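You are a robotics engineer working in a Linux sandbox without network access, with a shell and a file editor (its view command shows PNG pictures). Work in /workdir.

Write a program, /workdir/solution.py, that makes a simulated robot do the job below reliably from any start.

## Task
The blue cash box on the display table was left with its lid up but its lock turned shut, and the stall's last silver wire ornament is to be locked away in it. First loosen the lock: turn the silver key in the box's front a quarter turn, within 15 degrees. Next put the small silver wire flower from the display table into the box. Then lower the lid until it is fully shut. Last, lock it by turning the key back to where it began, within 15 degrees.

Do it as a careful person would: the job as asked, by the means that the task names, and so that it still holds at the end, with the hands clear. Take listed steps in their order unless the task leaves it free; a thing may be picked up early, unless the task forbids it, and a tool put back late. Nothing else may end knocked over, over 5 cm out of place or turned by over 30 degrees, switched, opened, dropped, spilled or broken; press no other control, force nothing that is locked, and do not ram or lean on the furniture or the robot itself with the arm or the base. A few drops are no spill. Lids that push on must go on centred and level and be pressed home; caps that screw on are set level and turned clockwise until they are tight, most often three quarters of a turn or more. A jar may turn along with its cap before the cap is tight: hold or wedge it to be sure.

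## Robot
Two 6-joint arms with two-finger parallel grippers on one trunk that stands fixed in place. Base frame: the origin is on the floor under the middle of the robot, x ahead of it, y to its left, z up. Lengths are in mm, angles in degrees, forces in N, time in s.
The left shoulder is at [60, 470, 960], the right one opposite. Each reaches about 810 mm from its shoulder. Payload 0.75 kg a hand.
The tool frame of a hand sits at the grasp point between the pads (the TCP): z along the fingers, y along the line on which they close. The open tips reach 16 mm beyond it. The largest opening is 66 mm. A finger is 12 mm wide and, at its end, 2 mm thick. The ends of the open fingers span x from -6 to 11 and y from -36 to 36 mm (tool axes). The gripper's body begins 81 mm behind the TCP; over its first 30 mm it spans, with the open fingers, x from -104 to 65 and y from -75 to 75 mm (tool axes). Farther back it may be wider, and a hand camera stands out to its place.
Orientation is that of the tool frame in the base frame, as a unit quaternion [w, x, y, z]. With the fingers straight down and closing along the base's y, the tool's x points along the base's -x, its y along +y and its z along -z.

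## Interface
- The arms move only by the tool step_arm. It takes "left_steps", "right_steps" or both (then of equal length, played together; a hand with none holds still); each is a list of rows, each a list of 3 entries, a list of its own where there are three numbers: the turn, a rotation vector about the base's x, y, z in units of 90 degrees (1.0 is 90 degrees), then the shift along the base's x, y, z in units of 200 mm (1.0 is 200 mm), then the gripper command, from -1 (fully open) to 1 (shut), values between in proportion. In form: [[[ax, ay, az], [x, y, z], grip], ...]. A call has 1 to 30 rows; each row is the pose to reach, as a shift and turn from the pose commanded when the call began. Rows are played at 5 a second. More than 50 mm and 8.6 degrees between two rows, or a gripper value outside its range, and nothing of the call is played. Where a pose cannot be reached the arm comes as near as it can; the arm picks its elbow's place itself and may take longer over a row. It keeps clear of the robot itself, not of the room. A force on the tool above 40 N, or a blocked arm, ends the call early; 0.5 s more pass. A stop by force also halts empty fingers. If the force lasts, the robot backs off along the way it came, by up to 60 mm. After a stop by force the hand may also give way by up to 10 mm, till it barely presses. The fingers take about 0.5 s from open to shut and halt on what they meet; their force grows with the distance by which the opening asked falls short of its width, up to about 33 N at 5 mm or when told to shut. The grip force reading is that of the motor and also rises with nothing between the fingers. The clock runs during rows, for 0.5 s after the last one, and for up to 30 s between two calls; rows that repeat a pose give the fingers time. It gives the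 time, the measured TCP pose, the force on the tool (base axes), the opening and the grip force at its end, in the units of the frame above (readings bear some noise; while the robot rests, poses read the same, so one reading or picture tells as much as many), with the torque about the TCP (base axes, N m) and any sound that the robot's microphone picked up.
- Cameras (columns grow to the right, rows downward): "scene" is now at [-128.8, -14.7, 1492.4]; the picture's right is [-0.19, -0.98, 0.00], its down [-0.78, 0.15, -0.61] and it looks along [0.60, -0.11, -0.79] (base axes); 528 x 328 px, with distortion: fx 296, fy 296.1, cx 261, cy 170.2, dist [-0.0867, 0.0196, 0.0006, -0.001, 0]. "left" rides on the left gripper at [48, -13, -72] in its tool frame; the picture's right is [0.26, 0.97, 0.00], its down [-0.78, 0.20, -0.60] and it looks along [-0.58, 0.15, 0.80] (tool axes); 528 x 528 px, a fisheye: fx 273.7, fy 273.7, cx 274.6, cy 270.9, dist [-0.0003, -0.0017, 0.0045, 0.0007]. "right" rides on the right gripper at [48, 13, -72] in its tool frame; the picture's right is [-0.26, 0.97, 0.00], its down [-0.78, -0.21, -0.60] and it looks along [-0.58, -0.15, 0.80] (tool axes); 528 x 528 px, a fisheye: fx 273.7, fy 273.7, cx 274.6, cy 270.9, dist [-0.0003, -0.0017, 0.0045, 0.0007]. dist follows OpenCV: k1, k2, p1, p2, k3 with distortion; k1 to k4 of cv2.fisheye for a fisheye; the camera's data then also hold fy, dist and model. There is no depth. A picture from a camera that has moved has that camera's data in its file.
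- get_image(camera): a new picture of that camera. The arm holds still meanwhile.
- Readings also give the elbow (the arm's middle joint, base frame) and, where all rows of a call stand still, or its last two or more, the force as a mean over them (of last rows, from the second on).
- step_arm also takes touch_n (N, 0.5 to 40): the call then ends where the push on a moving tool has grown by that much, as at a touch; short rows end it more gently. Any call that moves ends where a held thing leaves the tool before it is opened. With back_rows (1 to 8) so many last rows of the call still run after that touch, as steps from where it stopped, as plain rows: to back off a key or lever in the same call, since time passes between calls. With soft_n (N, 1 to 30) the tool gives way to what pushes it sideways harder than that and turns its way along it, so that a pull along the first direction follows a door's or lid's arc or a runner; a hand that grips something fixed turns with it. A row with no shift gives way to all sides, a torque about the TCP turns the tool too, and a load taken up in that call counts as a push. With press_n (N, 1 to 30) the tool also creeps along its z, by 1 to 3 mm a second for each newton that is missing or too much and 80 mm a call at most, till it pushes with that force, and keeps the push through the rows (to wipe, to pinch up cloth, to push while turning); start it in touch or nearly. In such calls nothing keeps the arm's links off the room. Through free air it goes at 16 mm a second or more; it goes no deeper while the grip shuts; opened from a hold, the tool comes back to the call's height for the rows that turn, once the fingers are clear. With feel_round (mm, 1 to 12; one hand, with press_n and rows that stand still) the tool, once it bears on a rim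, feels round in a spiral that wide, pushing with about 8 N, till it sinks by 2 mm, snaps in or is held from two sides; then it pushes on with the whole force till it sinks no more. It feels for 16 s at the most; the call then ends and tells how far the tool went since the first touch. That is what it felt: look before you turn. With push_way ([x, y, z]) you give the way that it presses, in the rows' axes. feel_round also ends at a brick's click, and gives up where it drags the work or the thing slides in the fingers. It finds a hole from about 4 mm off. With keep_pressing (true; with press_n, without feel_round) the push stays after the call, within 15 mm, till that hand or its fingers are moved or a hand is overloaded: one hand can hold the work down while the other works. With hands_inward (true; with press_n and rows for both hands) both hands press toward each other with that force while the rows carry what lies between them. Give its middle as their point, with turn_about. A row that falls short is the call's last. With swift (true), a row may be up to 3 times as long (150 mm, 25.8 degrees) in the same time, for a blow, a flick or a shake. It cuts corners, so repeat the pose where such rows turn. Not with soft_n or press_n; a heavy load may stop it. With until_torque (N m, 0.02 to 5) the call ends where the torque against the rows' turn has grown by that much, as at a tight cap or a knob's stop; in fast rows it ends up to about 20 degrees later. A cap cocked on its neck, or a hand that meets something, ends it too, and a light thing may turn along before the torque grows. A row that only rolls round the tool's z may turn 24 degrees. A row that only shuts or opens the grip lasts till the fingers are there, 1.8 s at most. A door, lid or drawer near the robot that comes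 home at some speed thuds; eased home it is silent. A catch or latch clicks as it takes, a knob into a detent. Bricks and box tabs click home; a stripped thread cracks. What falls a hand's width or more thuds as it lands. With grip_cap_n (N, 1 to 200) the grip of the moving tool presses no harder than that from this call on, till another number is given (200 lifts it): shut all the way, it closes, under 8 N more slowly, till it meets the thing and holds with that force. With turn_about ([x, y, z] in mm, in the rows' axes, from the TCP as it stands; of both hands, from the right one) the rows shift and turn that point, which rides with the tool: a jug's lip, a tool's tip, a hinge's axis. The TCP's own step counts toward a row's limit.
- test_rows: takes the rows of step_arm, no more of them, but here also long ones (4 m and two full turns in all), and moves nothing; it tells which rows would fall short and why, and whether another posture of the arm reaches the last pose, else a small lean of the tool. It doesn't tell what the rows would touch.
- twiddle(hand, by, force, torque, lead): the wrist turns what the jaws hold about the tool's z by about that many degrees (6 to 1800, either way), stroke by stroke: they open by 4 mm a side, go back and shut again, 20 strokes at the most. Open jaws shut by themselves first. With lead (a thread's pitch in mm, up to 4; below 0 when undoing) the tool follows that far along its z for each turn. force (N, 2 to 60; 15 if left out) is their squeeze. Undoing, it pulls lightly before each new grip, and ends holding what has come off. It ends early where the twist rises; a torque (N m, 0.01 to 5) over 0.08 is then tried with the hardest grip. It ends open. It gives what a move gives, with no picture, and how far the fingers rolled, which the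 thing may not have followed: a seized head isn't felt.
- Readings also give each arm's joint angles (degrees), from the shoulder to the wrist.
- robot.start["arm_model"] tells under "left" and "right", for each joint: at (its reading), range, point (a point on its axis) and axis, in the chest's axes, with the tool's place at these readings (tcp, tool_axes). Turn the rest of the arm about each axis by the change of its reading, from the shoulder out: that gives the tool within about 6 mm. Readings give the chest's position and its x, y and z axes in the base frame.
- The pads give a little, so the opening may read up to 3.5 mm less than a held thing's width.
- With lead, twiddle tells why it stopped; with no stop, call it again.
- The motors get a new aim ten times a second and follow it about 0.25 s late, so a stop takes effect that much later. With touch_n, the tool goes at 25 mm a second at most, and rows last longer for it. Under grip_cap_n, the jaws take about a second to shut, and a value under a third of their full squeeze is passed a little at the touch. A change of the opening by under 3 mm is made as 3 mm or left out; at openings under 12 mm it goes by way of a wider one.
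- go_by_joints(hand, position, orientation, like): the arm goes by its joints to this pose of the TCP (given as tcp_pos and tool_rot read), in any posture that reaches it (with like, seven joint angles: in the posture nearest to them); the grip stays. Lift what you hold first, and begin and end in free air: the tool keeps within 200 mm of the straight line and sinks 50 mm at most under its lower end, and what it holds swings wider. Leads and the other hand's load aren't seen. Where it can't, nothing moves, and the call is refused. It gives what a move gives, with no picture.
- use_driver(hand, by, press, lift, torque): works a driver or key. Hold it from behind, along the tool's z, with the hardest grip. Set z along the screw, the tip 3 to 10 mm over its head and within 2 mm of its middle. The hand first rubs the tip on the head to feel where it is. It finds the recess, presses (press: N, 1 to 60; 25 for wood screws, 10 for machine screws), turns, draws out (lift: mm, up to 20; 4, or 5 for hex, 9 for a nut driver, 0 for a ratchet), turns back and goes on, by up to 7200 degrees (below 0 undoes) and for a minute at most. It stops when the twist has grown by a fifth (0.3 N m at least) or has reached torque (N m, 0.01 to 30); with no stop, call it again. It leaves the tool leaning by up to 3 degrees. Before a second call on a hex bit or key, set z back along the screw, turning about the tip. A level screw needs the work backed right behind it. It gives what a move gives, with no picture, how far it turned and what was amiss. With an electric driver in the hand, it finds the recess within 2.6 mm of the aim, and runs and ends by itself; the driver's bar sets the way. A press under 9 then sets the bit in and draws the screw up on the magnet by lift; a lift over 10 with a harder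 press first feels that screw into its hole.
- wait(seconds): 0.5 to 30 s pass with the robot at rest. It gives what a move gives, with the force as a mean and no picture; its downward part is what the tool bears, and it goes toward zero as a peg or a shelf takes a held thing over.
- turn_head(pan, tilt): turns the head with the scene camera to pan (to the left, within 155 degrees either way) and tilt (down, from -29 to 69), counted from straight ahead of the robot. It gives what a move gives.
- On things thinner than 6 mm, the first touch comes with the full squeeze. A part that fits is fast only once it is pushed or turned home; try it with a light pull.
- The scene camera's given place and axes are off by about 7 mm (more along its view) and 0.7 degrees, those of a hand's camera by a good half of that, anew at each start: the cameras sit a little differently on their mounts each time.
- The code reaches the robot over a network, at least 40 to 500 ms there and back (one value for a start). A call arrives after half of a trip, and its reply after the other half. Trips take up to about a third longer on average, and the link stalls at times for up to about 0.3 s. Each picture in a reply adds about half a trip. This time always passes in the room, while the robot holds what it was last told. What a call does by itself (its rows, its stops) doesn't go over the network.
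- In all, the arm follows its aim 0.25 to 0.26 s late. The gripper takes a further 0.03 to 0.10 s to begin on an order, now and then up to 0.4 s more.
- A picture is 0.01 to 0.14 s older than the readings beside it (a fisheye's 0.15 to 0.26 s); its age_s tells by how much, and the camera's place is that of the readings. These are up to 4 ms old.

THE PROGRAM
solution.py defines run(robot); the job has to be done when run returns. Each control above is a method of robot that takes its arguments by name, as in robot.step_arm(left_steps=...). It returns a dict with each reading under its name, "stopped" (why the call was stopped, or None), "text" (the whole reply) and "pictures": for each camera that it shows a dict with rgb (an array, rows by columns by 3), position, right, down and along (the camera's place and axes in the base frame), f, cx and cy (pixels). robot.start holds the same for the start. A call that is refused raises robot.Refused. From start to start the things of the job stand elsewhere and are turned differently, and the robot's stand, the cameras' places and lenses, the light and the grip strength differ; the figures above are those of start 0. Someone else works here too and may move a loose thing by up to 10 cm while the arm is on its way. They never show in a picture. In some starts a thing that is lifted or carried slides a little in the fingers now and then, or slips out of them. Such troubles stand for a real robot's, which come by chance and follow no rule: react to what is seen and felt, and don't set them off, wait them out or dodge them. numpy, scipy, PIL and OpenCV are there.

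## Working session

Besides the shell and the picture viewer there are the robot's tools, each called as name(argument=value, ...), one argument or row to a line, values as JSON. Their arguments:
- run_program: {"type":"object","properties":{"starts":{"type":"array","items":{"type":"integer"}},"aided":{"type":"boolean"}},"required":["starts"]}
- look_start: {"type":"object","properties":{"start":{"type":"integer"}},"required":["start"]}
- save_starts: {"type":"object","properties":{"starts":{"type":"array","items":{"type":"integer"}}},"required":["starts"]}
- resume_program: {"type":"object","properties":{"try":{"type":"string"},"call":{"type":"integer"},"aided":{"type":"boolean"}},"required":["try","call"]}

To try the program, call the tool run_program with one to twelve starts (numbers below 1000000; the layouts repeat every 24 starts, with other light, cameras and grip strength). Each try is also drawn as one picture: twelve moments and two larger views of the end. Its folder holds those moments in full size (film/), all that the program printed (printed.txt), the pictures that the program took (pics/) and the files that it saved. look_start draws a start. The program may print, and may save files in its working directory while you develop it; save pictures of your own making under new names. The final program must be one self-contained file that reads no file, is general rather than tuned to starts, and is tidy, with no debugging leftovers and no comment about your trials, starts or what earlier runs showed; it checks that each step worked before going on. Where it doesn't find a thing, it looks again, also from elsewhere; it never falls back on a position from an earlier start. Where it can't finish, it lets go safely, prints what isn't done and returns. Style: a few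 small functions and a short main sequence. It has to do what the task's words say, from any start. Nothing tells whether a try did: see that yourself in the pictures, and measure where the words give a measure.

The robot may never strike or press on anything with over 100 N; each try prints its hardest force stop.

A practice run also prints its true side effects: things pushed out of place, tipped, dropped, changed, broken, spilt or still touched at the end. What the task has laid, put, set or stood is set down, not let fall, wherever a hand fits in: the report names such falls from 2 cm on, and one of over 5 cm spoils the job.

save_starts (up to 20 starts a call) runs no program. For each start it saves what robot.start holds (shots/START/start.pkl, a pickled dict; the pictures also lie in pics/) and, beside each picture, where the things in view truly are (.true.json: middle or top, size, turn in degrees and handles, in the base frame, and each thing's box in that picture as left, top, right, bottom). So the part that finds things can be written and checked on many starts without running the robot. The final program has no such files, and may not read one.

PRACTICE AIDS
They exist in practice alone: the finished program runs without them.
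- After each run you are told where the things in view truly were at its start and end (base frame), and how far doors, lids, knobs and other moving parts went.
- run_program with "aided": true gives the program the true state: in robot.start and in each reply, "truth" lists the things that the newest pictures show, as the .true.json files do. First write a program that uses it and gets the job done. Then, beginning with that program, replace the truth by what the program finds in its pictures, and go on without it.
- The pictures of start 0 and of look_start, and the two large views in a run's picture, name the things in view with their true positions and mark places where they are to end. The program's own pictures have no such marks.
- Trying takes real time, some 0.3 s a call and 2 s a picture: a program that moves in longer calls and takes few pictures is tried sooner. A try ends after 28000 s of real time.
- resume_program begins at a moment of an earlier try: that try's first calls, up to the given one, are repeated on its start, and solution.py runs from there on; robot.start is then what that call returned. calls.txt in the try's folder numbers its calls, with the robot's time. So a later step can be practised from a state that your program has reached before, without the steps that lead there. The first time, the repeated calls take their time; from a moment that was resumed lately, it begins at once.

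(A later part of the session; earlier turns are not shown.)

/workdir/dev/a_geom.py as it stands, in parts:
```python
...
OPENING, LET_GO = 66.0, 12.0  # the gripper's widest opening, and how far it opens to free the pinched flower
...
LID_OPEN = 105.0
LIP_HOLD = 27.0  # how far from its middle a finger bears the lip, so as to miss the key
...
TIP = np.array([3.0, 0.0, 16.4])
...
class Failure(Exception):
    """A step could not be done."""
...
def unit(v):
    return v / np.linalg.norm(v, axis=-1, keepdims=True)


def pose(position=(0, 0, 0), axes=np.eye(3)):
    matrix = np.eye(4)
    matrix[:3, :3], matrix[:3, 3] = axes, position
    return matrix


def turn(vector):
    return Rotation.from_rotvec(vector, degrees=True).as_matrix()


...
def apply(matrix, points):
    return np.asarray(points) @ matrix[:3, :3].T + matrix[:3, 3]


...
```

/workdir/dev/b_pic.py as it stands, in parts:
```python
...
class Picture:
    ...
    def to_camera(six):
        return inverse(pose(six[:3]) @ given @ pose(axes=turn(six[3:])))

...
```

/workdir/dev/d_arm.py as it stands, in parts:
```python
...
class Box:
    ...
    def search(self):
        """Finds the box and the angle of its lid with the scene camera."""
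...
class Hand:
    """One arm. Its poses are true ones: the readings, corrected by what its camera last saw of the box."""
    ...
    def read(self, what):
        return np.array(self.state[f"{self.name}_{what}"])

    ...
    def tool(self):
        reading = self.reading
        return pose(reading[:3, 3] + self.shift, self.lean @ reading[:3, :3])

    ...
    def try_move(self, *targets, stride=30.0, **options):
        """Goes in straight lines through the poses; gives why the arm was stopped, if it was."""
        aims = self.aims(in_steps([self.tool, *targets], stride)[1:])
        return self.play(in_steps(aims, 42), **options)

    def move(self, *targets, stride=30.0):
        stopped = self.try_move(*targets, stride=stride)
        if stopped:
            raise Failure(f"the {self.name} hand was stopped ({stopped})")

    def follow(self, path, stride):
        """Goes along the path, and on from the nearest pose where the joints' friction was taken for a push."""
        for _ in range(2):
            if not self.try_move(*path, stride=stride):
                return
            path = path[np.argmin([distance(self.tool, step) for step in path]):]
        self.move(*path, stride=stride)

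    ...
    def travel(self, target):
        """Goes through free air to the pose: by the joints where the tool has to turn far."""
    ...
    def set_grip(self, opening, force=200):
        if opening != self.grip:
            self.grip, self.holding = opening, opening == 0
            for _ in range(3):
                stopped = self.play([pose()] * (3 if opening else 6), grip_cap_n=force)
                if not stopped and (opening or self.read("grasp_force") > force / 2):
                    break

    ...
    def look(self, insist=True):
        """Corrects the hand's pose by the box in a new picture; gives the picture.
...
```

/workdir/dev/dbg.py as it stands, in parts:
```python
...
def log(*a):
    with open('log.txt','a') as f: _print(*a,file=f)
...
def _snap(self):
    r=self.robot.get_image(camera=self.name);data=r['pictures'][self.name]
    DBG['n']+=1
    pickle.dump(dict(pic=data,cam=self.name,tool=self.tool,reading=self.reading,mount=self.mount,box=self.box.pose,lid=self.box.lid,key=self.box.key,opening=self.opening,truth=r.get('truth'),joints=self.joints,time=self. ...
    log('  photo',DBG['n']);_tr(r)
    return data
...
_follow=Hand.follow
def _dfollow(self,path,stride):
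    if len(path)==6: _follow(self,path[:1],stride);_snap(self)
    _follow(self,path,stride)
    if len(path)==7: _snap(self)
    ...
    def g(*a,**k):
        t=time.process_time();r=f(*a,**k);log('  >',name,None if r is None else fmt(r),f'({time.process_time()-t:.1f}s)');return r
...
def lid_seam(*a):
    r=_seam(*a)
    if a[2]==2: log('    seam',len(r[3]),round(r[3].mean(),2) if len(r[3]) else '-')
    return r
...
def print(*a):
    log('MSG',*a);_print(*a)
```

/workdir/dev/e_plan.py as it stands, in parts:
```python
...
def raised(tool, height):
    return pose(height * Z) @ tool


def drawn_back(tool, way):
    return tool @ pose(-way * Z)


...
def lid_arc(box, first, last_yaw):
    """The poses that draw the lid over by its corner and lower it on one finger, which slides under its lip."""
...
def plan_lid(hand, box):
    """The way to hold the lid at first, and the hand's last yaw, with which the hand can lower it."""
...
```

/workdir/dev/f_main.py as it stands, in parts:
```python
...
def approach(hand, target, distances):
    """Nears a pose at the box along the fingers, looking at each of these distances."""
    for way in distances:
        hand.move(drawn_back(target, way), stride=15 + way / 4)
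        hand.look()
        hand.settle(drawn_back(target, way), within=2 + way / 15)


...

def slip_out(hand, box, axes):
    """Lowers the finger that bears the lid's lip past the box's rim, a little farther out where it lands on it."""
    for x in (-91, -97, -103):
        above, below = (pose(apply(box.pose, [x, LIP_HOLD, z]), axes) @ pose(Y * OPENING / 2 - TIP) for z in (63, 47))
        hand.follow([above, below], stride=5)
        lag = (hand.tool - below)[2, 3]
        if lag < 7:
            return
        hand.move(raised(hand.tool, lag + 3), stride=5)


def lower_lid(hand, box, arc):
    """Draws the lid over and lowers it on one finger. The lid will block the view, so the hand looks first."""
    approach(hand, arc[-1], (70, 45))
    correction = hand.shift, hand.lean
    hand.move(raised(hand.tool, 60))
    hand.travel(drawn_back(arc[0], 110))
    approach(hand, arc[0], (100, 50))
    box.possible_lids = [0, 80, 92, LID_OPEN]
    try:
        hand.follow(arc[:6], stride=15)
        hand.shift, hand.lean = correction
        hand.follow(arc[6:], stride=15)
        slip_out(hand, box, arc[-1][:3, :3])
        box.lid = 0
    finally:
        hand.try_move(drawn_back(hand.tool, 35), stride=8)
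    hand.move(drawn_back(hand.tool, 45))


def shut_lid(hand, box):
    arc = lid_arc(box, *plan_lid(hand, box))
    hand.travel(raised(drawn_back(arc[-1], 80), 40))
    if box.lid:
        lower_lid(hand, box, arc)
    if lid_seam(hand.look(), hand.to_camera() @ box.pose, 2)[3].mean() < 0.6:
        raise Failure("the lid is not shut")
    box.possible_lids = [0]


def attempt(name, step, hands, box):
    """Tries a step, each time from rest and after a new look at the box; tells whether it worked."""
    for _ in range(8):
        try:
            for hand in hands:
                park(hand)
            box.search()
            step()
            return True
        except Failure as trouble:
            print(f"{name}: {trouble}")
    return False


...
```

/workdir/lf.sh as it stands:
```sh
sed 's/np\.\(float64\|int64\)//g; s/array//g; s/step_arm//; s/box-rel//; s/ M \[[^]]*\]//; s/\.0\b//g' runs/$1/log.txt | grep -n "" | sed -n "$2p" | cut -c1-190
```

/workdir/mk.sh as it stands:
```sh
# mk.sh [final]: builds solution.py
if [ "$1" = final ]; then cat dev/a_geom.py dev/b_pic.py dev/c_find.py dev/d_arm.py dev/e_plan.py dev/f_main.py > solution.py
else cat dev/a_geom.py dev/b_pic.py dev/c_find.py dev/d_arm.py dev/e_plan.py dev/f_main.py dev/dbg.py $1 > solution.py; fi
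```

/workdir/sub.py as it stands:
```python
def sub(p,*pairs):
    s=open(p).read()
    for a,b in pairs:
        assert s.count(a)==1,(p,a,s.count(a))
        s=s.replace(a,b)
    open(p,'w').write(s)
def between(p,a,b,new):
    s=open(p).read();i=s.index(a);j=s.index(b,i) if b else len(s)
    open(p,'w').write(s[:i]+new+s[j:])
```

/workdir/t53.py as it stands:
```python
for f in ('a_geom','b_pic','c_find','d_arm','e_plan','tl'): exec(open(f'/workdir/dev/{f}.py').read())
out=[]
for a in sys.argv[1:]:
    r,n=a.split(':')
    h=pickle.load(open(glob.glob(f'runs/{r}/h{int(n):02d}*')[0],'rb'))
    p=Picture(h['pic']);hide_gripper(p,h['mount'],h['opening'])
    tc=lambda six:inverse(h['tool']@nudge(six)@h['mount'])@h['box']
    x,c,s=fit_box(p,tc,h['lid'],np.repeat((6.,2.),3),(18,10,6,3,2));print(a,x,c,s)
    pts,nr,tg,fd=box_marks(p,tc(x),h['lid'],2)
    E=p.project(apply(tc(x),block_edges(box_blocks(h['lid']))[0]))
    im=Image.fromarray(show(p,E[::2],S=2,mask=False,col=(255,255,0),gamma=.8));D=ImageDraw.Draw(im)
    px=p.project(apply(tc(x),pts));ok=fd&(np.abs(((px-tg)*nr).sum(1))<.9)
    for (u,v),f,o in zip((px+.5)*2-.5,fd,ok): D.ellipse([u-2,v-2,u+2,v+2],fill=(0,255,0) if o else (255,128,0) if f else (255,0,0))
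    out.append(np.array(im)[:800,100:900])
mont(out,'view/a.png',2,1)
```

```bash
cd /workdir && for d in runs/019*; do r=${d#runs/}; echo == $r; python - $d <<'E'
import sys,re
L=open(sys.argv[1]+'/log.txt').read().split('\n')
k=[i for i,l in enumerate(L) if 'TRUTH' in l and re.search(r"'ox lid': \[([\d.]+)\]",l) and 1<float(re.search(r"'ox lid': \[([\d.]+)\]",l).group(1))<40]
if k:
    i=k[0];print('   lid',re.search(r"'ox lid': \[([\d.]+)\]",L[i]).group(1))
    for l in [L[i-2]]+L[i+1:i+12]:
        if 'step_arm' in l: print('  ',re.sub(r' q \[.*?\]| M \[.*?\]|step_arm|box-rel','',l)[:110])
        if ' fit' in l: print(l);break
E
done
```

```text
== 019_start109
   lid 6.8
     [185.9] l    [-64.9  31.  105.1] w 66.0 0.0 F [-9. 11.  3.]  
     [188.9] l    [-88.4  23.7  86. ] w 66.0 0.0 F [-9. 11.  6.]  ['heard: thud']
     [190.6] l    [-119.1   26.4  102.7] w 66.0 0.0 F [ 10. -12. -10.]  
     [191.6] l    [-157.4   30.1  125.9] w 66.0 0.0 F [  9. -13.  -8.]  
    fit [ 5.   0.7  3.4  0.4 -1.1  0.3] 143 0.92
== 019_start114
   lid 7.2
     [134.4] l    [-64.9  29.3 103.3] w 66.0 0.1 F [-13.  19.   4.]  
     [136.8] l    [-84.9  25.5  92.6] w 65.5 0.1 F [-9. 12.  9.]  
     [138.0] l    [-85.7  26.3  92.9] w 66.0 0.1 F [ 15. -18. -11.]  
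     [139.9] l    [-97.2  22.4  90.8] w 66.0 0.1 F [-9. 13.  7.]  
     [141.1] l    [-98.   23.8  92. ] w 66.0 0.1 F [ 14. -21. -12.]  
     [142.9] l    [-101.7   23.6   92.6] w 66.0 0.0 F [-12.  17.   7.]  
     [144.1] l    [-102.4   24.7   94.6] w 66.0 0.1 F [ 14. -20. -13.]  
     [145.7] l    [-129.4   26.1  117.8] w 66.0 0.1 F [ 14. -22.  -9.]  
     [146.6] l    [-167.9   28.4  141.6] w 66.0 0.1 F [ 12. -23.  -8.]  
== 019_start116
   lid 7.2
     [104.7] l    [-62.9  29.7 103.5] w 65.9 0.1 F [-9. 15.  4.]  
     [107.5] l    [-89.5  22.8  86.2] w 65.9 0.1 F [-10.  14.   7.]  
     [109.2] l    [-118.4   26.6  101.5] w 65.9 0.1 F [ 10. -16. -10.]  
     [110.2] l    [-158.2   28.9  122.8] w 65.9 0.1 F [ 4. -7. -9.]  
    fit [ 4.1  0.6  6.1  0.1 -0.6  0.4] 135 0.91
== 019_start121
   lid 6.4
     [121.0] l    [-64.   30.3 101.3] w 65.9 0.1 F [-13.  21.   4.]  
     [123.7] l    [-87.8  23.2  93.1] w 65.5 0.0 F [-16.  23.  11.]  
     [125.0] l    [-89.8  24.9  91.7] w 65.9 0.0 F [ 14. -20. -11.]  
     [126.8] l    [-91.8  24.5  90.7] w 65.9 0.1 F [-1.  5.  3.]  
     [128.4] l    [-123.8   26.4  107.2] w 65.9 0.0 F [ 13. -21.  -9.]  
     [129.3] l    [-162.3   30.   130.2] w 65.9 0.0 F [ 11. -22.  -8.]  
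    fit [ 7.2  2.4 10.9  0.4 -1.4  0.8] 116 0.84
== 019_start122
== 019_start123
   lid 6.1
     [108.5] l    [-68.6  25.5 101.6] w 66.0 0.1 F [-12.  22.   3.]  ['stops so far: 1, the hardest at 40 N']
     [111.4] l    [-88.3  24.9  87.5] w 66.0 0.2 F [-10.  19.   7.]  ['stops so far: 1, the hardest at 40 N']
     [113.0] l    [-118.9   27.9  101.8] w 66.0 0.1 F [ 12. -24.  -9.]  ['stops so far: 1, the hardest at 40 N']
     [114.1] l    [-157.2   30.8  124.7] w 66.0 0.1 F [ 10. -25.  -8.]  ['stops so far: 1, the hardest at 40 N']
    fit [ 1.5  0.5  4.5  0.3 -0.5  0.4] 110 0.92
== 019_start124
   lid 6.4
     [139.4] l    [-65.4  29.7 101.9] w 66.0 0.3 F [-14.  24.   4.]  
     [142.3] l    [-89.3  25.   86.1] w 66.0 0.0 F [-13.  22.   7.]  
     [144.1] l    [-120.2   26.7  100.8] w 66.0 0.1 F [ 14. -22. -10.]  
     [145.2] l    [-157.8   29.2  124.6] w 66.0 0.0 F [ 11. -23.  -8.]  
    fit [ 1.1  0.9  0.8  0.1 -0.5 -0. ] 114 0.77
== 019_start128
   lid 5.1
     [100.0] l    [-65.6  30.3  99.9] w 66.0 0.1 F [-11.  19.   3.]  
     [102.5] l    [-88.8  21.5  95.7] w 65.3 0.1 F [-10.  10.  12.]  
     [103.7] l    [-90.9  24.3  95.4] w 66.0 0.2 F [ 10. -15. -13.]  
     [105.5] l    [-94.3  24.2  90.9] w 66.0 0.0 F [-8. 12.  6.]  
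     [106.7] l    [-95.3  24.3  94.8] w 66.0 0.1 F [ 12. -18. -12.]  
     [108.5] l    [-99.8  24.4  90.4] w 66.0 0.0 F [-8. 12.  7.]  
     [110.2] l    [-129.5   26.1  107.7] w 66.0 0.0 F [ 10. -17. -10.]  
     [111.1] l    [-167.    29.8  130.8] w 66.0 0.0 F [  9. -17.  -8.]  
    fit [ 5.2 -0.6 11.6  0.4 -0.9  0.5] 124 0.84
== 019_start129
   lid 6.0
     [108.8] l    [-66.2  29.9 101.2] w 66.0 0.0 F [-8. 12.  4.]  
     [111.7] l    [-88.6  23.2  87.4] w 66.0 0.0 F [-6.  8.  6.]  
     [113.4] l    [-118.1   26.3  105.6] w 66.0 0.1 F [ 10. -15.  -8.]  
     [114.5] l    [-156.8   28.5  128.7] w 66.0 0.2 F [  8. -16.  -7.]  
    fit [ 2.7  0.4  1.4 -0.  -0.8  0.2] 101 0.78
== 019_start43
   lid 6.0
     [202.9] l    [-65.8  30.3 101.1] w 66.0 1.2 F [-10.  15.   3.]  
     [205.9] l    [-87.3  23.8  87.9] w 65.8 0.0 F [-3.  5.  5.]  
     [207.6] l    [-117.8   26.   103.7] w 65.8 0.0 F [ 10. -14.  -9.]  
     [208.8] l    [-155.9   28.4  126.6] w 65.8 0.0 F [  9. -15.  -8.]  
    fit [ 3.1  0.8  1.7  0.4 -0.2  0.3] 131 0.92
== 019_start53
   lid 7.0
     [181.2] l    [-66.9  28.9 104.9] w 66.0 0.1 F [ 2. -2.  4.]  ['stops so far: 1, the hardest at 40 N']
     [183.7] l    [-88.5  23.5  87.2] w 66.0 0.1 F [-8. 10.  8.]  ['heard: thud', 'stops so far: 1, the hardest a
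     [185.3] l    [-117.2   25.8  105.9] w 66.0 0.0 F [ 11. -10. -10.]  ['stops so far: 1, the hardest at 40 N']
     [186.2] l    [-155.6   28.5  129.7] w 66.0 0.1 F [  9. -11.  -9.]  ['stops so far: 1, the hardest at 40 N']
    fit [ 0.9 -0.   5.9  0.5 -0.4  0.1] 104 0.92
== 019_start57
   lid 7.0
     [119.2] l    [-65.4  29.5 103.9] w 66.0 0.0 F [-6.  8.  3.]  
     [122.3] l    [-89.8  24.5  86.2] w 66.0 0.0 F [-6.  8.  7.]  ['heard: thud']
     [124.2] l    [-118.8   26.7  103.4] w 66.0 0.0 F [ 11. -16. -10.]  
     [125.4] l    [-158.6   29.5  126.5] w 66.0 0.0 F [  8. -15.  -8.]  
    fit [ 2.5  0.7  2.5  0.8 -0.5  0.1] 105 0.84
```

```bash
cd /workdir && for r in 128 121; do n=$(grep -n plan_lid runs/019_start$r/log.txt | head -1 | cut -d: -f1); sh lf.sh 019_start$r "$n,$((n+16))" | grep -v TRUTH; done; python t53.py 019_start128:14 019_start128:15 019_start121:18 019_start121:19
```

```text
94:  > plan_lid ((13, 102, -30, 48), -5) (0.4s)
95:  [80.2] l go_by_joints   [-132.7   38.4  175.2] q [ 62.  37.  82. -67.  66.  21.] w 66 0 F [-8. 17.  2.]  
96:  [81.2] l    [-124.9   30.9  138.7] q [ 61.  42.  81. -70.  64.  26.] w 66 0.1 F [-10.  14.   3.]  
97:  photo 14
99:    fit [-2.3 11.8  4.3 -2.3  1.7  2.7] 134 0.69
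100:    fit [-2.3 11.8  4.3 -2.3  1.7  2.7] 134 0.69
101:  [82.3] l    [-124.9   29.7  139.3] q [ 62.  41.  84. -69.  61.  30.] w 66 0.1 F [  9. -18.  -6.]  
102:  [83.2] l    [-103.8   32.3  124.8] q [ 59.  42.  84. -71.  58.  31.] w 66 0.1 F [-9. 15.  5.]  
103:  photo 15
105:    fit [-1.9  0.2 -2.3 -0.4 -0.3  0.2] 126 0.68
106:    fit [-1.8  0.2 -2.3 -0.3 -0.3  0.2] 126 0.68
107:  [84.7] l    [-104.4   28.   186.1] q [ 59.  37.  82. -67.  61.  22.] w 66 0.1 F [-2.  4. -8.]  
108:  [86.7] l go_by_joints   [ 79.8 135.5 237.4] q [ 24.  26.  79. -10.  39. -22.] w 66 0 F [-2.  0. -8.]  
109:  [87.4] l    [ 87.8 127.8 263.8] q [ 24.  25.  77. -10.  38. -22.] w 66 0 F [-2. -0. -7.]  
110:  photo 16
125:  > plan_lid ((13, 102, -30, 48), -5) (0.3s)
126:  [103.5] l go_by_joints   [-132.9   37.8  174.7] q [ 62.  45.  68. -63.  71.  16.] w 65.9 0 F [-11.  19.   2.]  
127:  [104.5] l    [-123.9   30.7  140.5] q [ 62.  49.  68. -67.  68.  20.] w 65.9 0 F [-8. 12.  3.]  
128:  photo 18
130:    fit [-1.1  3.5 -9.4 -1.1 -1.4  2.9] 155 0.72
131:    fit [-1.3  3.6 -9.4 -1.1 -1.4  2.9] 151 0.71
132:  [105.7] l    [-124.8   32.6  136.7] q [ 61.  50.  66. -65.  69.  22.] w 65.9 0 F [-11.  21.   2.]  
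133:  [106.5] l    [-102.8   31.1  126. ] q [ 59.  53.  63. -65.  67.  21.] w 65.9 0.1 F [-12.  19.   5.]  
134:  photo 19
136:    fit [-0.6 -2.5  1.6 -0.2 -0.1  0.1] 129 0.7
137:    fit [-0.6 -2.5  1.6 -0.2 -0.   0.1] 129 0.7
138:  [108] l    [-101.8   27.1  182.7] q [ 59.  48.  60. -62.  71.  13.] w 65.9 0 F [-1.  2. -7.]  
139:  [109.8] l    [ 81.5 132.7 268.6] q [ 27.  30.  66. -18.  46. -10.] w 65.9 0 F [ 0.  0. -5.]  
140:  [110.6] l    [ 88.6 129.  266.3] q [ 26.  32.  65. -17.  45. -12.] w 65.9 0.1 F [-21.   9.  -4.]  
141:  photo 20
019_start128:14 [-2.3  11.78  4.28 -2.33  1.65  2.69] 134 0.694300518134715
019_start128:15 [-1.91  0.21 -2.32 -0.36 -0.25  0.22] 126 0.6847826086956522
019_start121:18 [-1.11  3.52 -9.39 -1.08 -1.43  2.88] 155 0.7209302325581395
019_start121:19 [-0.62 -2.5   1.59 -0.22 -0.05  0.14] 129 0.6972972972972973
```

View /workdir/view/a.png

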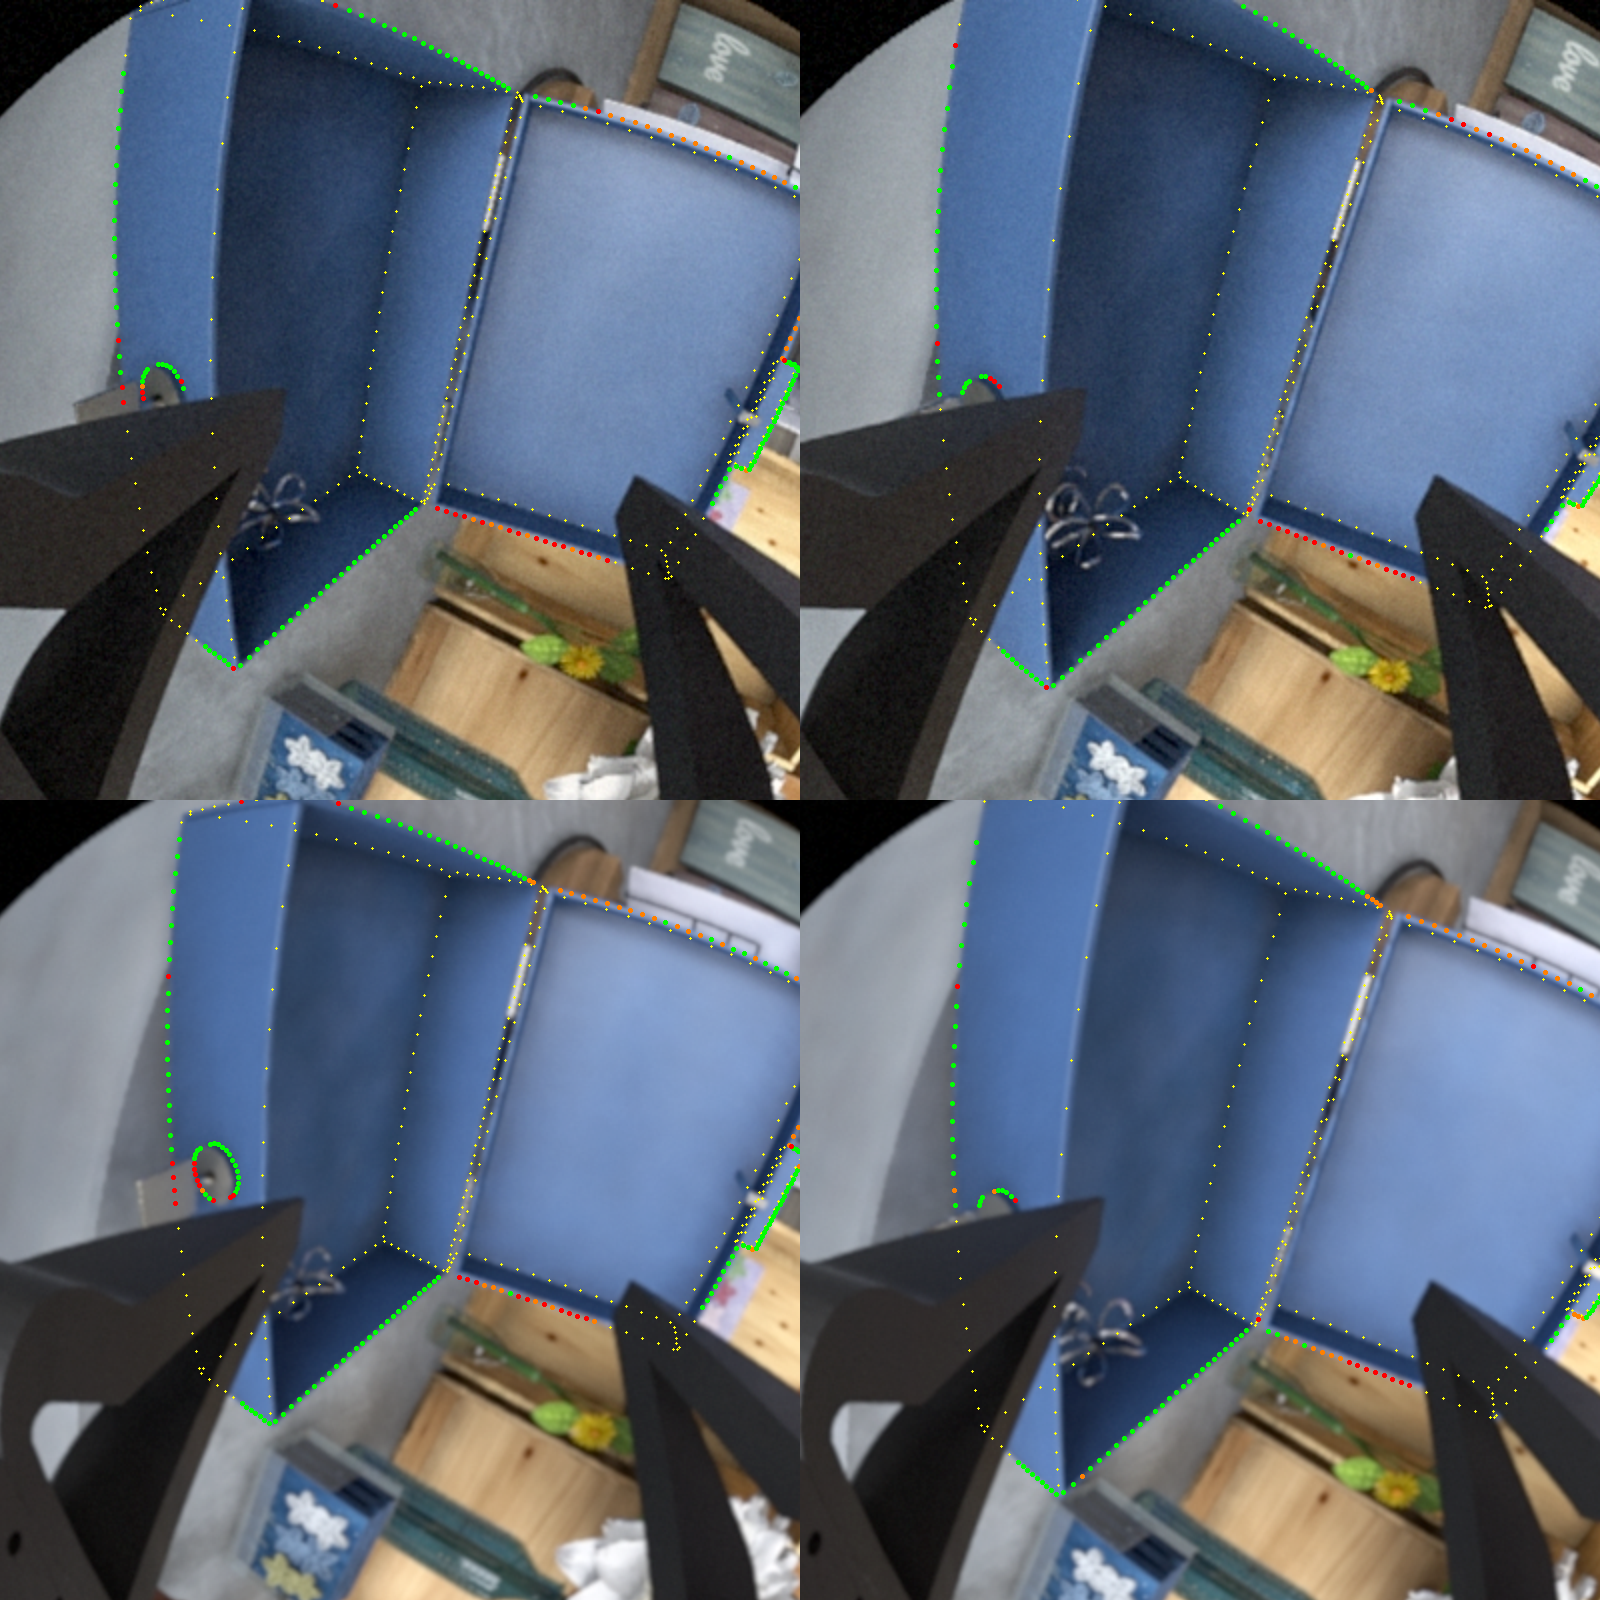

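```bash
cd /workdir && python - <<'E'
from sub import *
between('dev/f_main.py','def slip_out','def attempt','''def slip_out(hand, box, axes):
    """Lowers the finger that bears the lid's lip past the box's rim, a little farther out where it lands on it."""
    for x in (-93, -99, -105):
        above, below = (pose(apply(box.pose, [x, LIP_HOLD, z]), axes) @ pose(Y * OPENING / 2 - TIP) for z in (66, 47))
        hand.follow([above, below], stride=3)
        lag = (hand.tool - below)[2, 3]
        if lag < 7:
            return
        hand.move(raised(hand.tool, lag + 3), stride=5)


def lower_lid(hand, box, arc):
    """Draws the lid over and lowers it on one finger. The lid will block the view, so the hand looks beforehand."""
    hand.look()
    correction = hand.shift, hand.lean
    hand.move(raised(hand.tool, 60))
    hand.travel(drawn_back(arc[0], 110))
    approach(hand, arc[0], (100, 50))
    box.possible_lids = [0, 80, 92, LID_OPEN]
    try:
        hand.follow(arc[:1], stride=7)
        hand.follow(arc[1:6], stride=15)
        hand.shift, hand.lean = correction
        hand.follow(arc[6:], stride=12)
        slip_out(hand, box, arc[-1][:3, :3])
        box.lid = 0
    finally:
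        hand.try_move(drawn_back(hand.tool, 35), stride=8)
    hand.move(drawn_back(hand.tool, 45))


def shut_lid(hand, box):
    arc = lid_arc(box, *plan_lid(hand, box))
    hand.travel(raised(arc[-1], 50))
    hand.move(drawn_back(arc[-1], 55))
    if box.lid:
        lower_lid(hand, box, arc)
    if lid_seam(hand.look(), hand.to_camera() @ box.pose, 2)[3].mean() < 0.6:
        raise Failure("the lid is not shut")
    box.possible_lids = [0]


''')
sub('dev/dbg.py',("    if len(path)==6: _follow(self,path[:1],stride);_snap(self)\n","    if len(path)==5: _snap(self)\n"))
E
cat > dev/hk1.py <<'E'
# hooks: half-turned key, tipped flower, interrupted lid
H={}
_rtc=roll_to_click
def roll_to_click(hand,start,goal):
    if not H.get(('k',goal)):
        H['k',goal]=1;a=[45,70,30][int(abs(hand.robot.start['left_tcp_pos'][0])*10)%3]
        log('MSG hook key',a);hand.try_move(hand.tool@pose(axes=turn(Z*np.sign(start-goal)*(a+10))));return False
    return _rtc(hand,start,goal)
_cf=carry_flower
def carry_flower(hand,other,box,flower,obstacles):
    if not H.get('f'):
        H['f']=1;g=hand.tool;a=[75,-75][int(abs(hand.robot.start['left_tcp_pos'][1])*10)%2]
        log('MSG hook flower',a)
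        ax=unit(g[:3,2]*[1,1,0])
        hand.move(raised(g,35));hand.try_move(raised(g,35)@pose(axes=turn(Z*a)));hand.set_grip(40);hand.try_move(raised(g,60));return
    return _cf(hand,other,box,flower,obstacles)
_fo=Hand.follow
def _hfollow(self,path,stride):
    if len(path)==5 and not H.get('l'):
        H['l']=1;n=[2,3,4][int(abs(self.robot.start['left_tcp_pos'][2])*10)%3];log('MSG hook lid',n)
        _fo(self,path[:n],stride);raise Failure('hook')
    _fo(self,path,stride)
Hand.follow=_hfollow
E
sh mk.sh dev/hk1.py
```

```text
(no output)
```

run_program(
  starts=[122,123,124,114,112,110],
  aided=true,
)

```text
start 122: the program ran to its end; ended at 662 s after 382 calls; force stops 0; side effects: none; picture: runs/020_start122/film.png
truly, at the start (base frame, mm): cash box key middle [502.0, 67.0, 774.0], turned to 0.0 degrees (shut 0.0, open 90.0); wire flower middle [587.0, -133.0, 762.0], turned 22.0 degrees; cash box middle [586.0, 95.0, 768.0], turned -70.0 degrees; cash box lid middle [707.0, 139.0, 874.0], turned to 105.0 degrees (shut 0.0, open 105.0); potted pink roses middle [538.0, -250.0, 814.0], turned -90.0 degrees
truly, at the end (base frame, mm): cash box key middle [568.0, 28.0, 774.0], turned to 0.0 degrees (shut 0.0, open 90.0); wire flower middle [615.0, 128.0, 764.0], turned 18.0 degrees; cash box middle [644.0, 74.0, 768.0], turned -58.0 degrees; cash box lid middle [641.0, 72.0, 816.0], turned to -0.0 degrees (shut 0.0, open 105.0); potted pink roses middle [538.0, -250.0, 814.0], turned -90.0 degrees; black loop flower middle [564.0, -513.0, 836.0], turned -89.0 degrees; contact card bundle middle [562.0, -389.0, 773.0], turned -104.0 degrees; picture sign middle [614.0, -402.0, 826.0], turned -104.0 degrees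; potted scarlet roses middle [585.0, 409.0, 813.0], turned -90.0 degrees; business card stand middle [562.0, -389.0, 760.0], turned -104.0 degrees
truly, parts that move: cash box key turns from 0 (shut) to 90 (open) degrees: 0 at the start, 0 to 90 on the way, 0 at the end; cash box lid turns from 0 (shut) to 105 (open) degrees: 105 at the start, -0 to 105 on the way, -0 at the end; card spinner carousel turns from 0 (shut) to 360 (open) degrees: 0 at the start, 0 to 0 on the way, 0 at the end
Unlocking the box: the box has been moved
Unlocking the box: the key has not turned
Putting the flower in: the flower is not in the box yet
Putting the flower in: the right hand was stopped (stopped in row 8 (right hand): the held thing left the tool; the commanded pose is now the measured one)
Putting the flower in: the flower is not in the box yet
Putting the flower in: the flower is not in the box yet
Putting the flower in: the flower is not in the box yet
Putting the flower in: the flower is not in the box yet
Shutting the lid: hook
Locking the box: the key has not turned

start 123: the program ran to its end; ended at 287 s after 186 calls; force stops 0; side effects: none; picture: runs/020_start123/film.png
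truly, at the start (base frame, mm): cash box key middle [500.0, 27.0, 774.0], turned to 0.0 degrees (shut 0.0, open 90.0); wire flower middle [533.0, -164.0, 762.0], turned 12.0 degrees; cash box middle [582.0, 60.0, 768.0], turned -66.0 degrees; cash box lid middle [700.0, 112.0, 874.0], turned to 105.0 degrees (shut 0.0, open 105.0)
truly, at the end (base frame, mm): cash box key middle [505.0, 34.0, 774.0], turned to 0.1 degrees (shut 0.0, open 90.0); cash box middle [588.0, 65.0, 768.0], turned -68.0 degrees; cash box lid middle [585.0, 64.0, 816.0], turned to -0.0 degrees (shut 0.0, open 105.0); potted pink roses middle [538.0, -350.0, 814.0], turned -90.0 degrees; potted scarlet roses middle [585.0, 309.0, 813.0], turned -90.0 degrees; contact card bundle middle [562.0, -489.0, 773.0], turned -104.0 degrees; picture sign middle [614.0, -502.0, 826.0], turned -104.0 degrees; business card stand middle [562.0, -489.0, 760.0], turned -104.0 degrees; black loop flower middle [564.0, -613.0, 836.0], turned -89.0 degrees
truly, parts that move: cash box key turns from 0 (shut) to 90 (open) degrees: 0 at the start, 0 to 90 on the way, 0.1 at the end; cash box lid turns from 0 (shut) to 105 (open) degrees: 105 at the start, -0 to 105 on the way, -0 at the end; card spinner carousel turns from 0 (shut) to 360 (open) degrees: 0 at the start, 0 to 0 on the way, 0 at the end
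Unlocking the box: the key has not turned
Putting the flower in: the flower is not in the box yet
Shutting the lid: hook
Locking the box: the key has not turned

start 124: the program ran to its end; ended at 287 s after 185 calls; force stops 0; side effects: none; picture: runs/020_start124/film.png
truly, at the start (base frame, mm): cash box key middle [494.0, 61.0, 774.0], turned to 0.0 degrees (shut 0.0, open 90.0); wire flower middle [554.0, -190.0, 762.0], turned -104.0 degrees; cash box middle [582.0, 74.0, 768.0], turned -80.0 degrees; cash box lid middle [709.0, 97.0, 874.0], turned to 105.0 degrees (shut 0.0, open 105.0); potted pink roses middle [538.0, -300.0, 814.0], turned -90.0 degrees
truly, at the end (base frame, mm): cash box key middle [498.0, 56.0, 774.0], turned to 0.0 degrees (shut 0.0, open 90.0); cash box middle [585.0, 72.0, 768.0], turned -78.0 degrees; cash box lid middle [582.0, 71.0, 816.0], turned to -0.0 degrees (shut 0.0, open 105.0); potted pink roses middle [538.0, -300.0, 814.0], turned -90.0 degrees; potted scarlet roses middle [585.0, 359.0, 813.0], turned -90.0 degrees; black loop flower middle [563.0, -563.0, 836.0], turned -89.0 degrees; contact card bundle middle [561.0, -439.0, 773.0], turned -104.0 degrees; picture sign middle [614.0, -452.0, 826.0], turned -104.0 degrees; business card stand middle [561.0, -439.0, 760.0], turned -104.0 degrees
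truly, parts that move: cash box key turns from 0 (shut) to 90 (open) degrees: 0 at the start, 0 to 90 on the way, 0 at the end; cash box lid turns from 0 (shut) to 105 (open) degrees: 105 at the start, -0 to 105 on the way, -0 at the end; card spinner carousel turns from 0 (shut) to 360 (open) degrees: 0 at the start, 0 to 0 on the way, 0 at the end
Unlocking the box: the key has not turned
Putting the flower in: the flower is not in the box yet
Shutting the lid: hook
Locking the box: the key has not turned

start 114: the program ran to its end; ended at 289 s after 212 calls; force stops 0; side effects: none; picture: runs/020_start114/film.png
truly, at the start (base frame, mm): cash box key middle [502.0, 67.0, 774.0], turned to 0.0 degrees (shut 0.0, open 90.0); wire flower middle [597.0, -115.0, 762.0], turned 16.0 degrees; cash box middle [586.0, 95.0, 768.0], turned -70.0 degrees; cash box lid middle [707.0, 139.0, 874.0], turned to 105.0 degrees (shut 0.0, open 105.0); potted pink roses middle [538.0, -250.0, 814.0], turned -90.0 degrees
truly, at the end (base frame, mm): cash box key middle [552.0, 42.0, 774.0], turned to 0.0 degrees (shut 0.0, open 90.0); cash box middle [631.0, 83.0, 768.0], turned -61.0 degrees; cash box lid middle [628.0, 81.0, 816.0], turned to -0.0 degrees (shut 0.0, open 105.0); potted pink roses middle [538.0, -250.0, 814.0], turned -90.0 degrees; black loop flower middle [563.0, -513.0, 836.0], turned -89.0 degrees; contact card bundle middle [561.0, -389.0, 773.0], turned -104.0 degrees; picture sign middle [614.0, -402.0, 826.0], turned -104.0 degrees; potted scarlet roses middle [585.0, 409.0, 813.0], turned -90.0 degrees; business card stand middle [561.0, -389.0, 760.0], turned -104.0 degrees
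truly, parts that move: cash box key turns from 0 (shut) to 90 (open) degrees: 0 at the start, 0 to 90 on the way, 0 at the end; cash box lid turns from 0 (shut) to 105 (open) degrees: 105 at the start, -0 to 105 on the way, -0 at the end; card spinner carousel turns from 0 (shut) to 360 (open) degrees: 0 at the start, 0 to 0 on the way, 0 at the end
Unlocking the box: the box has been moved
Unlocking the box: the key has not turned
Putting the flower in: the flower is not in the box yet
Shutting the lid: hook
Locking the box: the key has not turned

start 112: the program ran to its end; ended at 306 s after 191 calls; force stops 0; side effects: none; picture: runs/020_start112/film.png
truly, at the start (base frame, mm): cash box key middle [481.0, 130.0, 774.0], turned to 0.0 degrees (shut 0.0, open 90.0); wire flower middle [530.0, -74.0, 762.0], turned -66.0 degrees; cash box middle [568.0, 147.0, 768.0], turned -78.0 degrees; cash box lid middle [694.0, 174.0, 874.0], turned to 105.0 degrees (shut 0.0, open 105.0); potted pink roses middle [538.0, -250.0, 814.0], turned -90.0 degrees
truly, at the end (base frame, mm): cash box key middle [484.0, 128.0, 774.0], turned to 0.1 degrees (shut 0.0, open 90.0); cash box middle [571.0, 146.0, 768.0], turned -77.0 degrees; cash box lid middle [567.0, 145.0, 816.0], turned to -0.0 degrees (shut 0.0, open 105.0); potted pink roses middle [538.0, -250.0, 814.0], turned -90.0 degrees; black loop flower middle [563.0, -513.0, 836.0], turned -89.0 degrees; contact card bundle middle [561.0, -389.0, 773.0], turned -104.0 degrees; picture sign middle [614.0, -402.0, 826.0], turned -104.0 degrees; potted scarlet roses middle [585.0, 409.0, 813.0], turned -90.0 degrees; business card stand middle [561.0, -389.0, 760.0], turned -104.0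 degrees
truly, parts that move: cash box key turns from 0 (shut) to 90 (open) degrees: 0 at the start, 0 to 90 on the way, 0.1 at the end; cash box lid turns from 0 (shut) to 105 (open) degrees: 105 at the start, -0 to 105 on the way, -0 at the end; card spinner carousel turns from 0 (shut) to 360 (open) degrees: 0 at the start, 0 to 0 on the way, 0 at the end
Unlocking the box: the key has not turned
Putting the flower in: the flower is not in the box yet
Shutting the lid: hook
Locking the box: the key has not turned

start 110: the program ran to its end; ended at 249 s after 181 calls; force stops 0; side effects: cash box was pushed out of place; picture: runs/020_start110/film.png
truly, at the start (base frame, mm): cash box key middle [502.0, 67.0, 774.0], turned to 0.0 degrees (shut 0.0, open 90.0); wire flower middle [564.0, -121.0, 762.0], turned 132.0 degrees; cash box middle [586.0, 95.0, 768.0], turned -70.0 degrees; cash box lid middle [707.0, 139.0, 874.0], turned to 105.0 degrees (shut 0.0, open 105.0); potted scarlet roses middle [585.0, 409.0, 813.0], turned -90.0 degrees; potted pink roses middle [538.0, -250.0, 814.0], turned -90.0 degrees; green flower card middle [775.0, 289.0, 1019.0], turned -90.0 degrees; pink flower card middle [799.0, 231.0, 1107.0], turned -90.0 degrees; purple flower card middle [775.0, 289.0, 1220.0], turned -90.0 degrees
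truly, at the end (base frame, mm): cash box key middle [596.0, 20.0, 768.0], turned to 90.0 degrees (shut 0.0, open 90.0); wire flower middle [572.0, -116.0, 762.0], turned 116.0 degrees; cash box middle [674.0, 64.0, 768.0], turned -57.0 degrees; cash box lid middle [782.0, 133.0, 874.0], turned to 105.0 degrees (shut 0.0, open 105.0); potted pink roses middle [538.0, -250.0, 814.0], turned -90.0 degrees; black loop flower middle [564.0, -513.0, 836.0], turned -89.0 degrees; contact card bundle middle [562.0, -389.0, 773.0], turned -104.0 degrees; picture sign middle [614.0, -402.0, 826.0], turned -104.0 degrees; potted scarlet roses middle [585.0, 409.0, 813.0], turned -90.0 degrees; business card stand middle [562.0, -389.0, 760.0], turned -104.0 degrees
truly, parts that move: cash box key turns from 0 (shut) to 90 (open) degrees: 0 at the start, 0 to 90 on the way, 90 at the end; cash box lid turns from 0 (shut) to 105 (open) degrees: 105 at the start, 105 to 105 on the way, 105 at the end
Unlocking the box: the key has not turned
Unlocking the box: the box has been moved
Unlocking the box: the key lies across the fingers
Unlocking the box: the key has not turned
Unlocking the box: the key has not turned
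Unlocking the box: the key has not turned
Unlocking the box: the key has not turned
Unlocking the box: the key has not turned
Not done: Unlocking the box
Not done: Putting the flower in
Not done: Shutting the lid
Not done: Locking the box
```

```bash
cd /workdir && ls && wc -l dev/*.py && cat mk.sh && cat dev/hk1.py && cat runs/020_start110/printed.txt | head -60
```

```text
dev
dev_v1
dev_v2
fingerfit.pkl
fingerobs.pkl
fm.pkl
fm2.pkl
kin.py
lf.sh
lg.sh
mk.sh
mkset.py
mont.py
moves.py
o1
o2
picks.py
pics
reg.pkl
runs
set.pkl
shots
show_truth.py
solution.py
start0
sub.py
t1.py
t10.py
t11.py
t12.py
t13.py
t14.py
t15.py
t16.py
t17.py
t18.py
t19.py
t2.py
t20.py
t21.py
t22.py
t23.py
t24.py
t25.py
t26.py
t27.py
t28.py
t29.py
t3.py
t30.py
t31.py
t32.py
t33.py
t34.py
t35.py
t36.py
t37.py
t38.py
t39.py
t4.py
t40.py
t41.py
t42.py
t43.py
t44.py
t45.py
t46.py
t47.py
t48.py
t49.py
t5.py
t50.py
t51.py
t52.py
t53.py
t54.py
t55.py
t56.py
t6.py
t7.py
t8.py
t9.py
view
vox.pkl
  143 dev/a_geom.py
  282 dev/b_pic.py
   87 dev/c_find.py
  276 dev/d_arm.py
  186 dev/d_arm_old.py
   81 dev/dbg.py
    8 dev/e0.py
   30 dev/e1.py
   11 dev/e2.py
   19 dev/e3.py
    7 dev/e4.py
   28 dev/e5.py
   10 dev/e6.py
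   15 dev/e7.py
  205 dev/e_plan.py
  231 dev/f_main.py
   23 dev/hk1.py
   44 dev/lib0.py
   18 dev/tl.py
   52 dev/vis0.py
 1756 total
# mk.sh [final]: builds solution.py
if [ "$1" = final ]; then cat dev/a_geom.py dev/b_pic.py dev/c_find.py dev/d_arm.py dev/e_plan.py dev/f_main.py > solution.py
else cat dev/a_geom.py dev/b_pic.py dev/c_find.py dev/d_arm.py dev/e_plan.py dev/f_main.py dev/dbg.py $1 > solution.py; fi
# hooks: half-turned key, tipped flower, interrupted lid
H={}
_rtc=roll_to_click
def roll_to_click(hand,start,goal):
    if not H.get(('k',goal)):
        H['k',goal]=1;a=[45,70,30][int(abs(hand.robot.start['left_tcp_pos'][0])*10)%3]
        log('MSG hook key',a);hand.try_move(hand.tool@pose(axes=turn(Z*np.sign(start-goal)*(a+10))));return False
    return _rtc(hand,start,goal)
_cf=carry_flower
def carry_flower(hand,other,box,flower,obstacles):
    if not H.get('f'):
        H['f']=1;g=hand.tool;a=[75,-75][int(abs(hand.robot.start['left_tcp_pos'][1])*10)%2]
        log('MSG hook flower',a)
        ax=unit(g[:3,2]*[1,1,0])
        hand.move(raised(g,35));hand.try_move(raised(g,35)@pose(axes=turn(Z*a)));hand.set_grip(40);hand.try_move(raised(g,60));return
    return _cf(hand,other,box,flower,obstacles)
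_fo=Hand.follow
def _hfollow(self,path,stride):
    if len(path)==5 and not H.get('l'):
        H['l']=1;n=[2,3,4][int(abs(self.robot.start['left_tcp_pos'][2])*10)%3];log('MSG hook lid',n)
        _fo(self,path[:n],stride);raise Failure('hook')
    _fo(self,path,stride)
Hand.follow=_hfollow
Unlocking the box: the key has not turned
Unlocking the box: the box has been moved
Unlocking the box: the key lies across the fingers
Unlocking the box: the key has not turned
Unlocking the box: the key has not turned
Unlocking the box: the key has not turned
Unlocking the box: the key has not turned
Unlocking the box: the key has not turned
Not done: Unlocking the box
Not done: Putting the flower in
Not done: Shutting the lid
Not done: Locking the box
```

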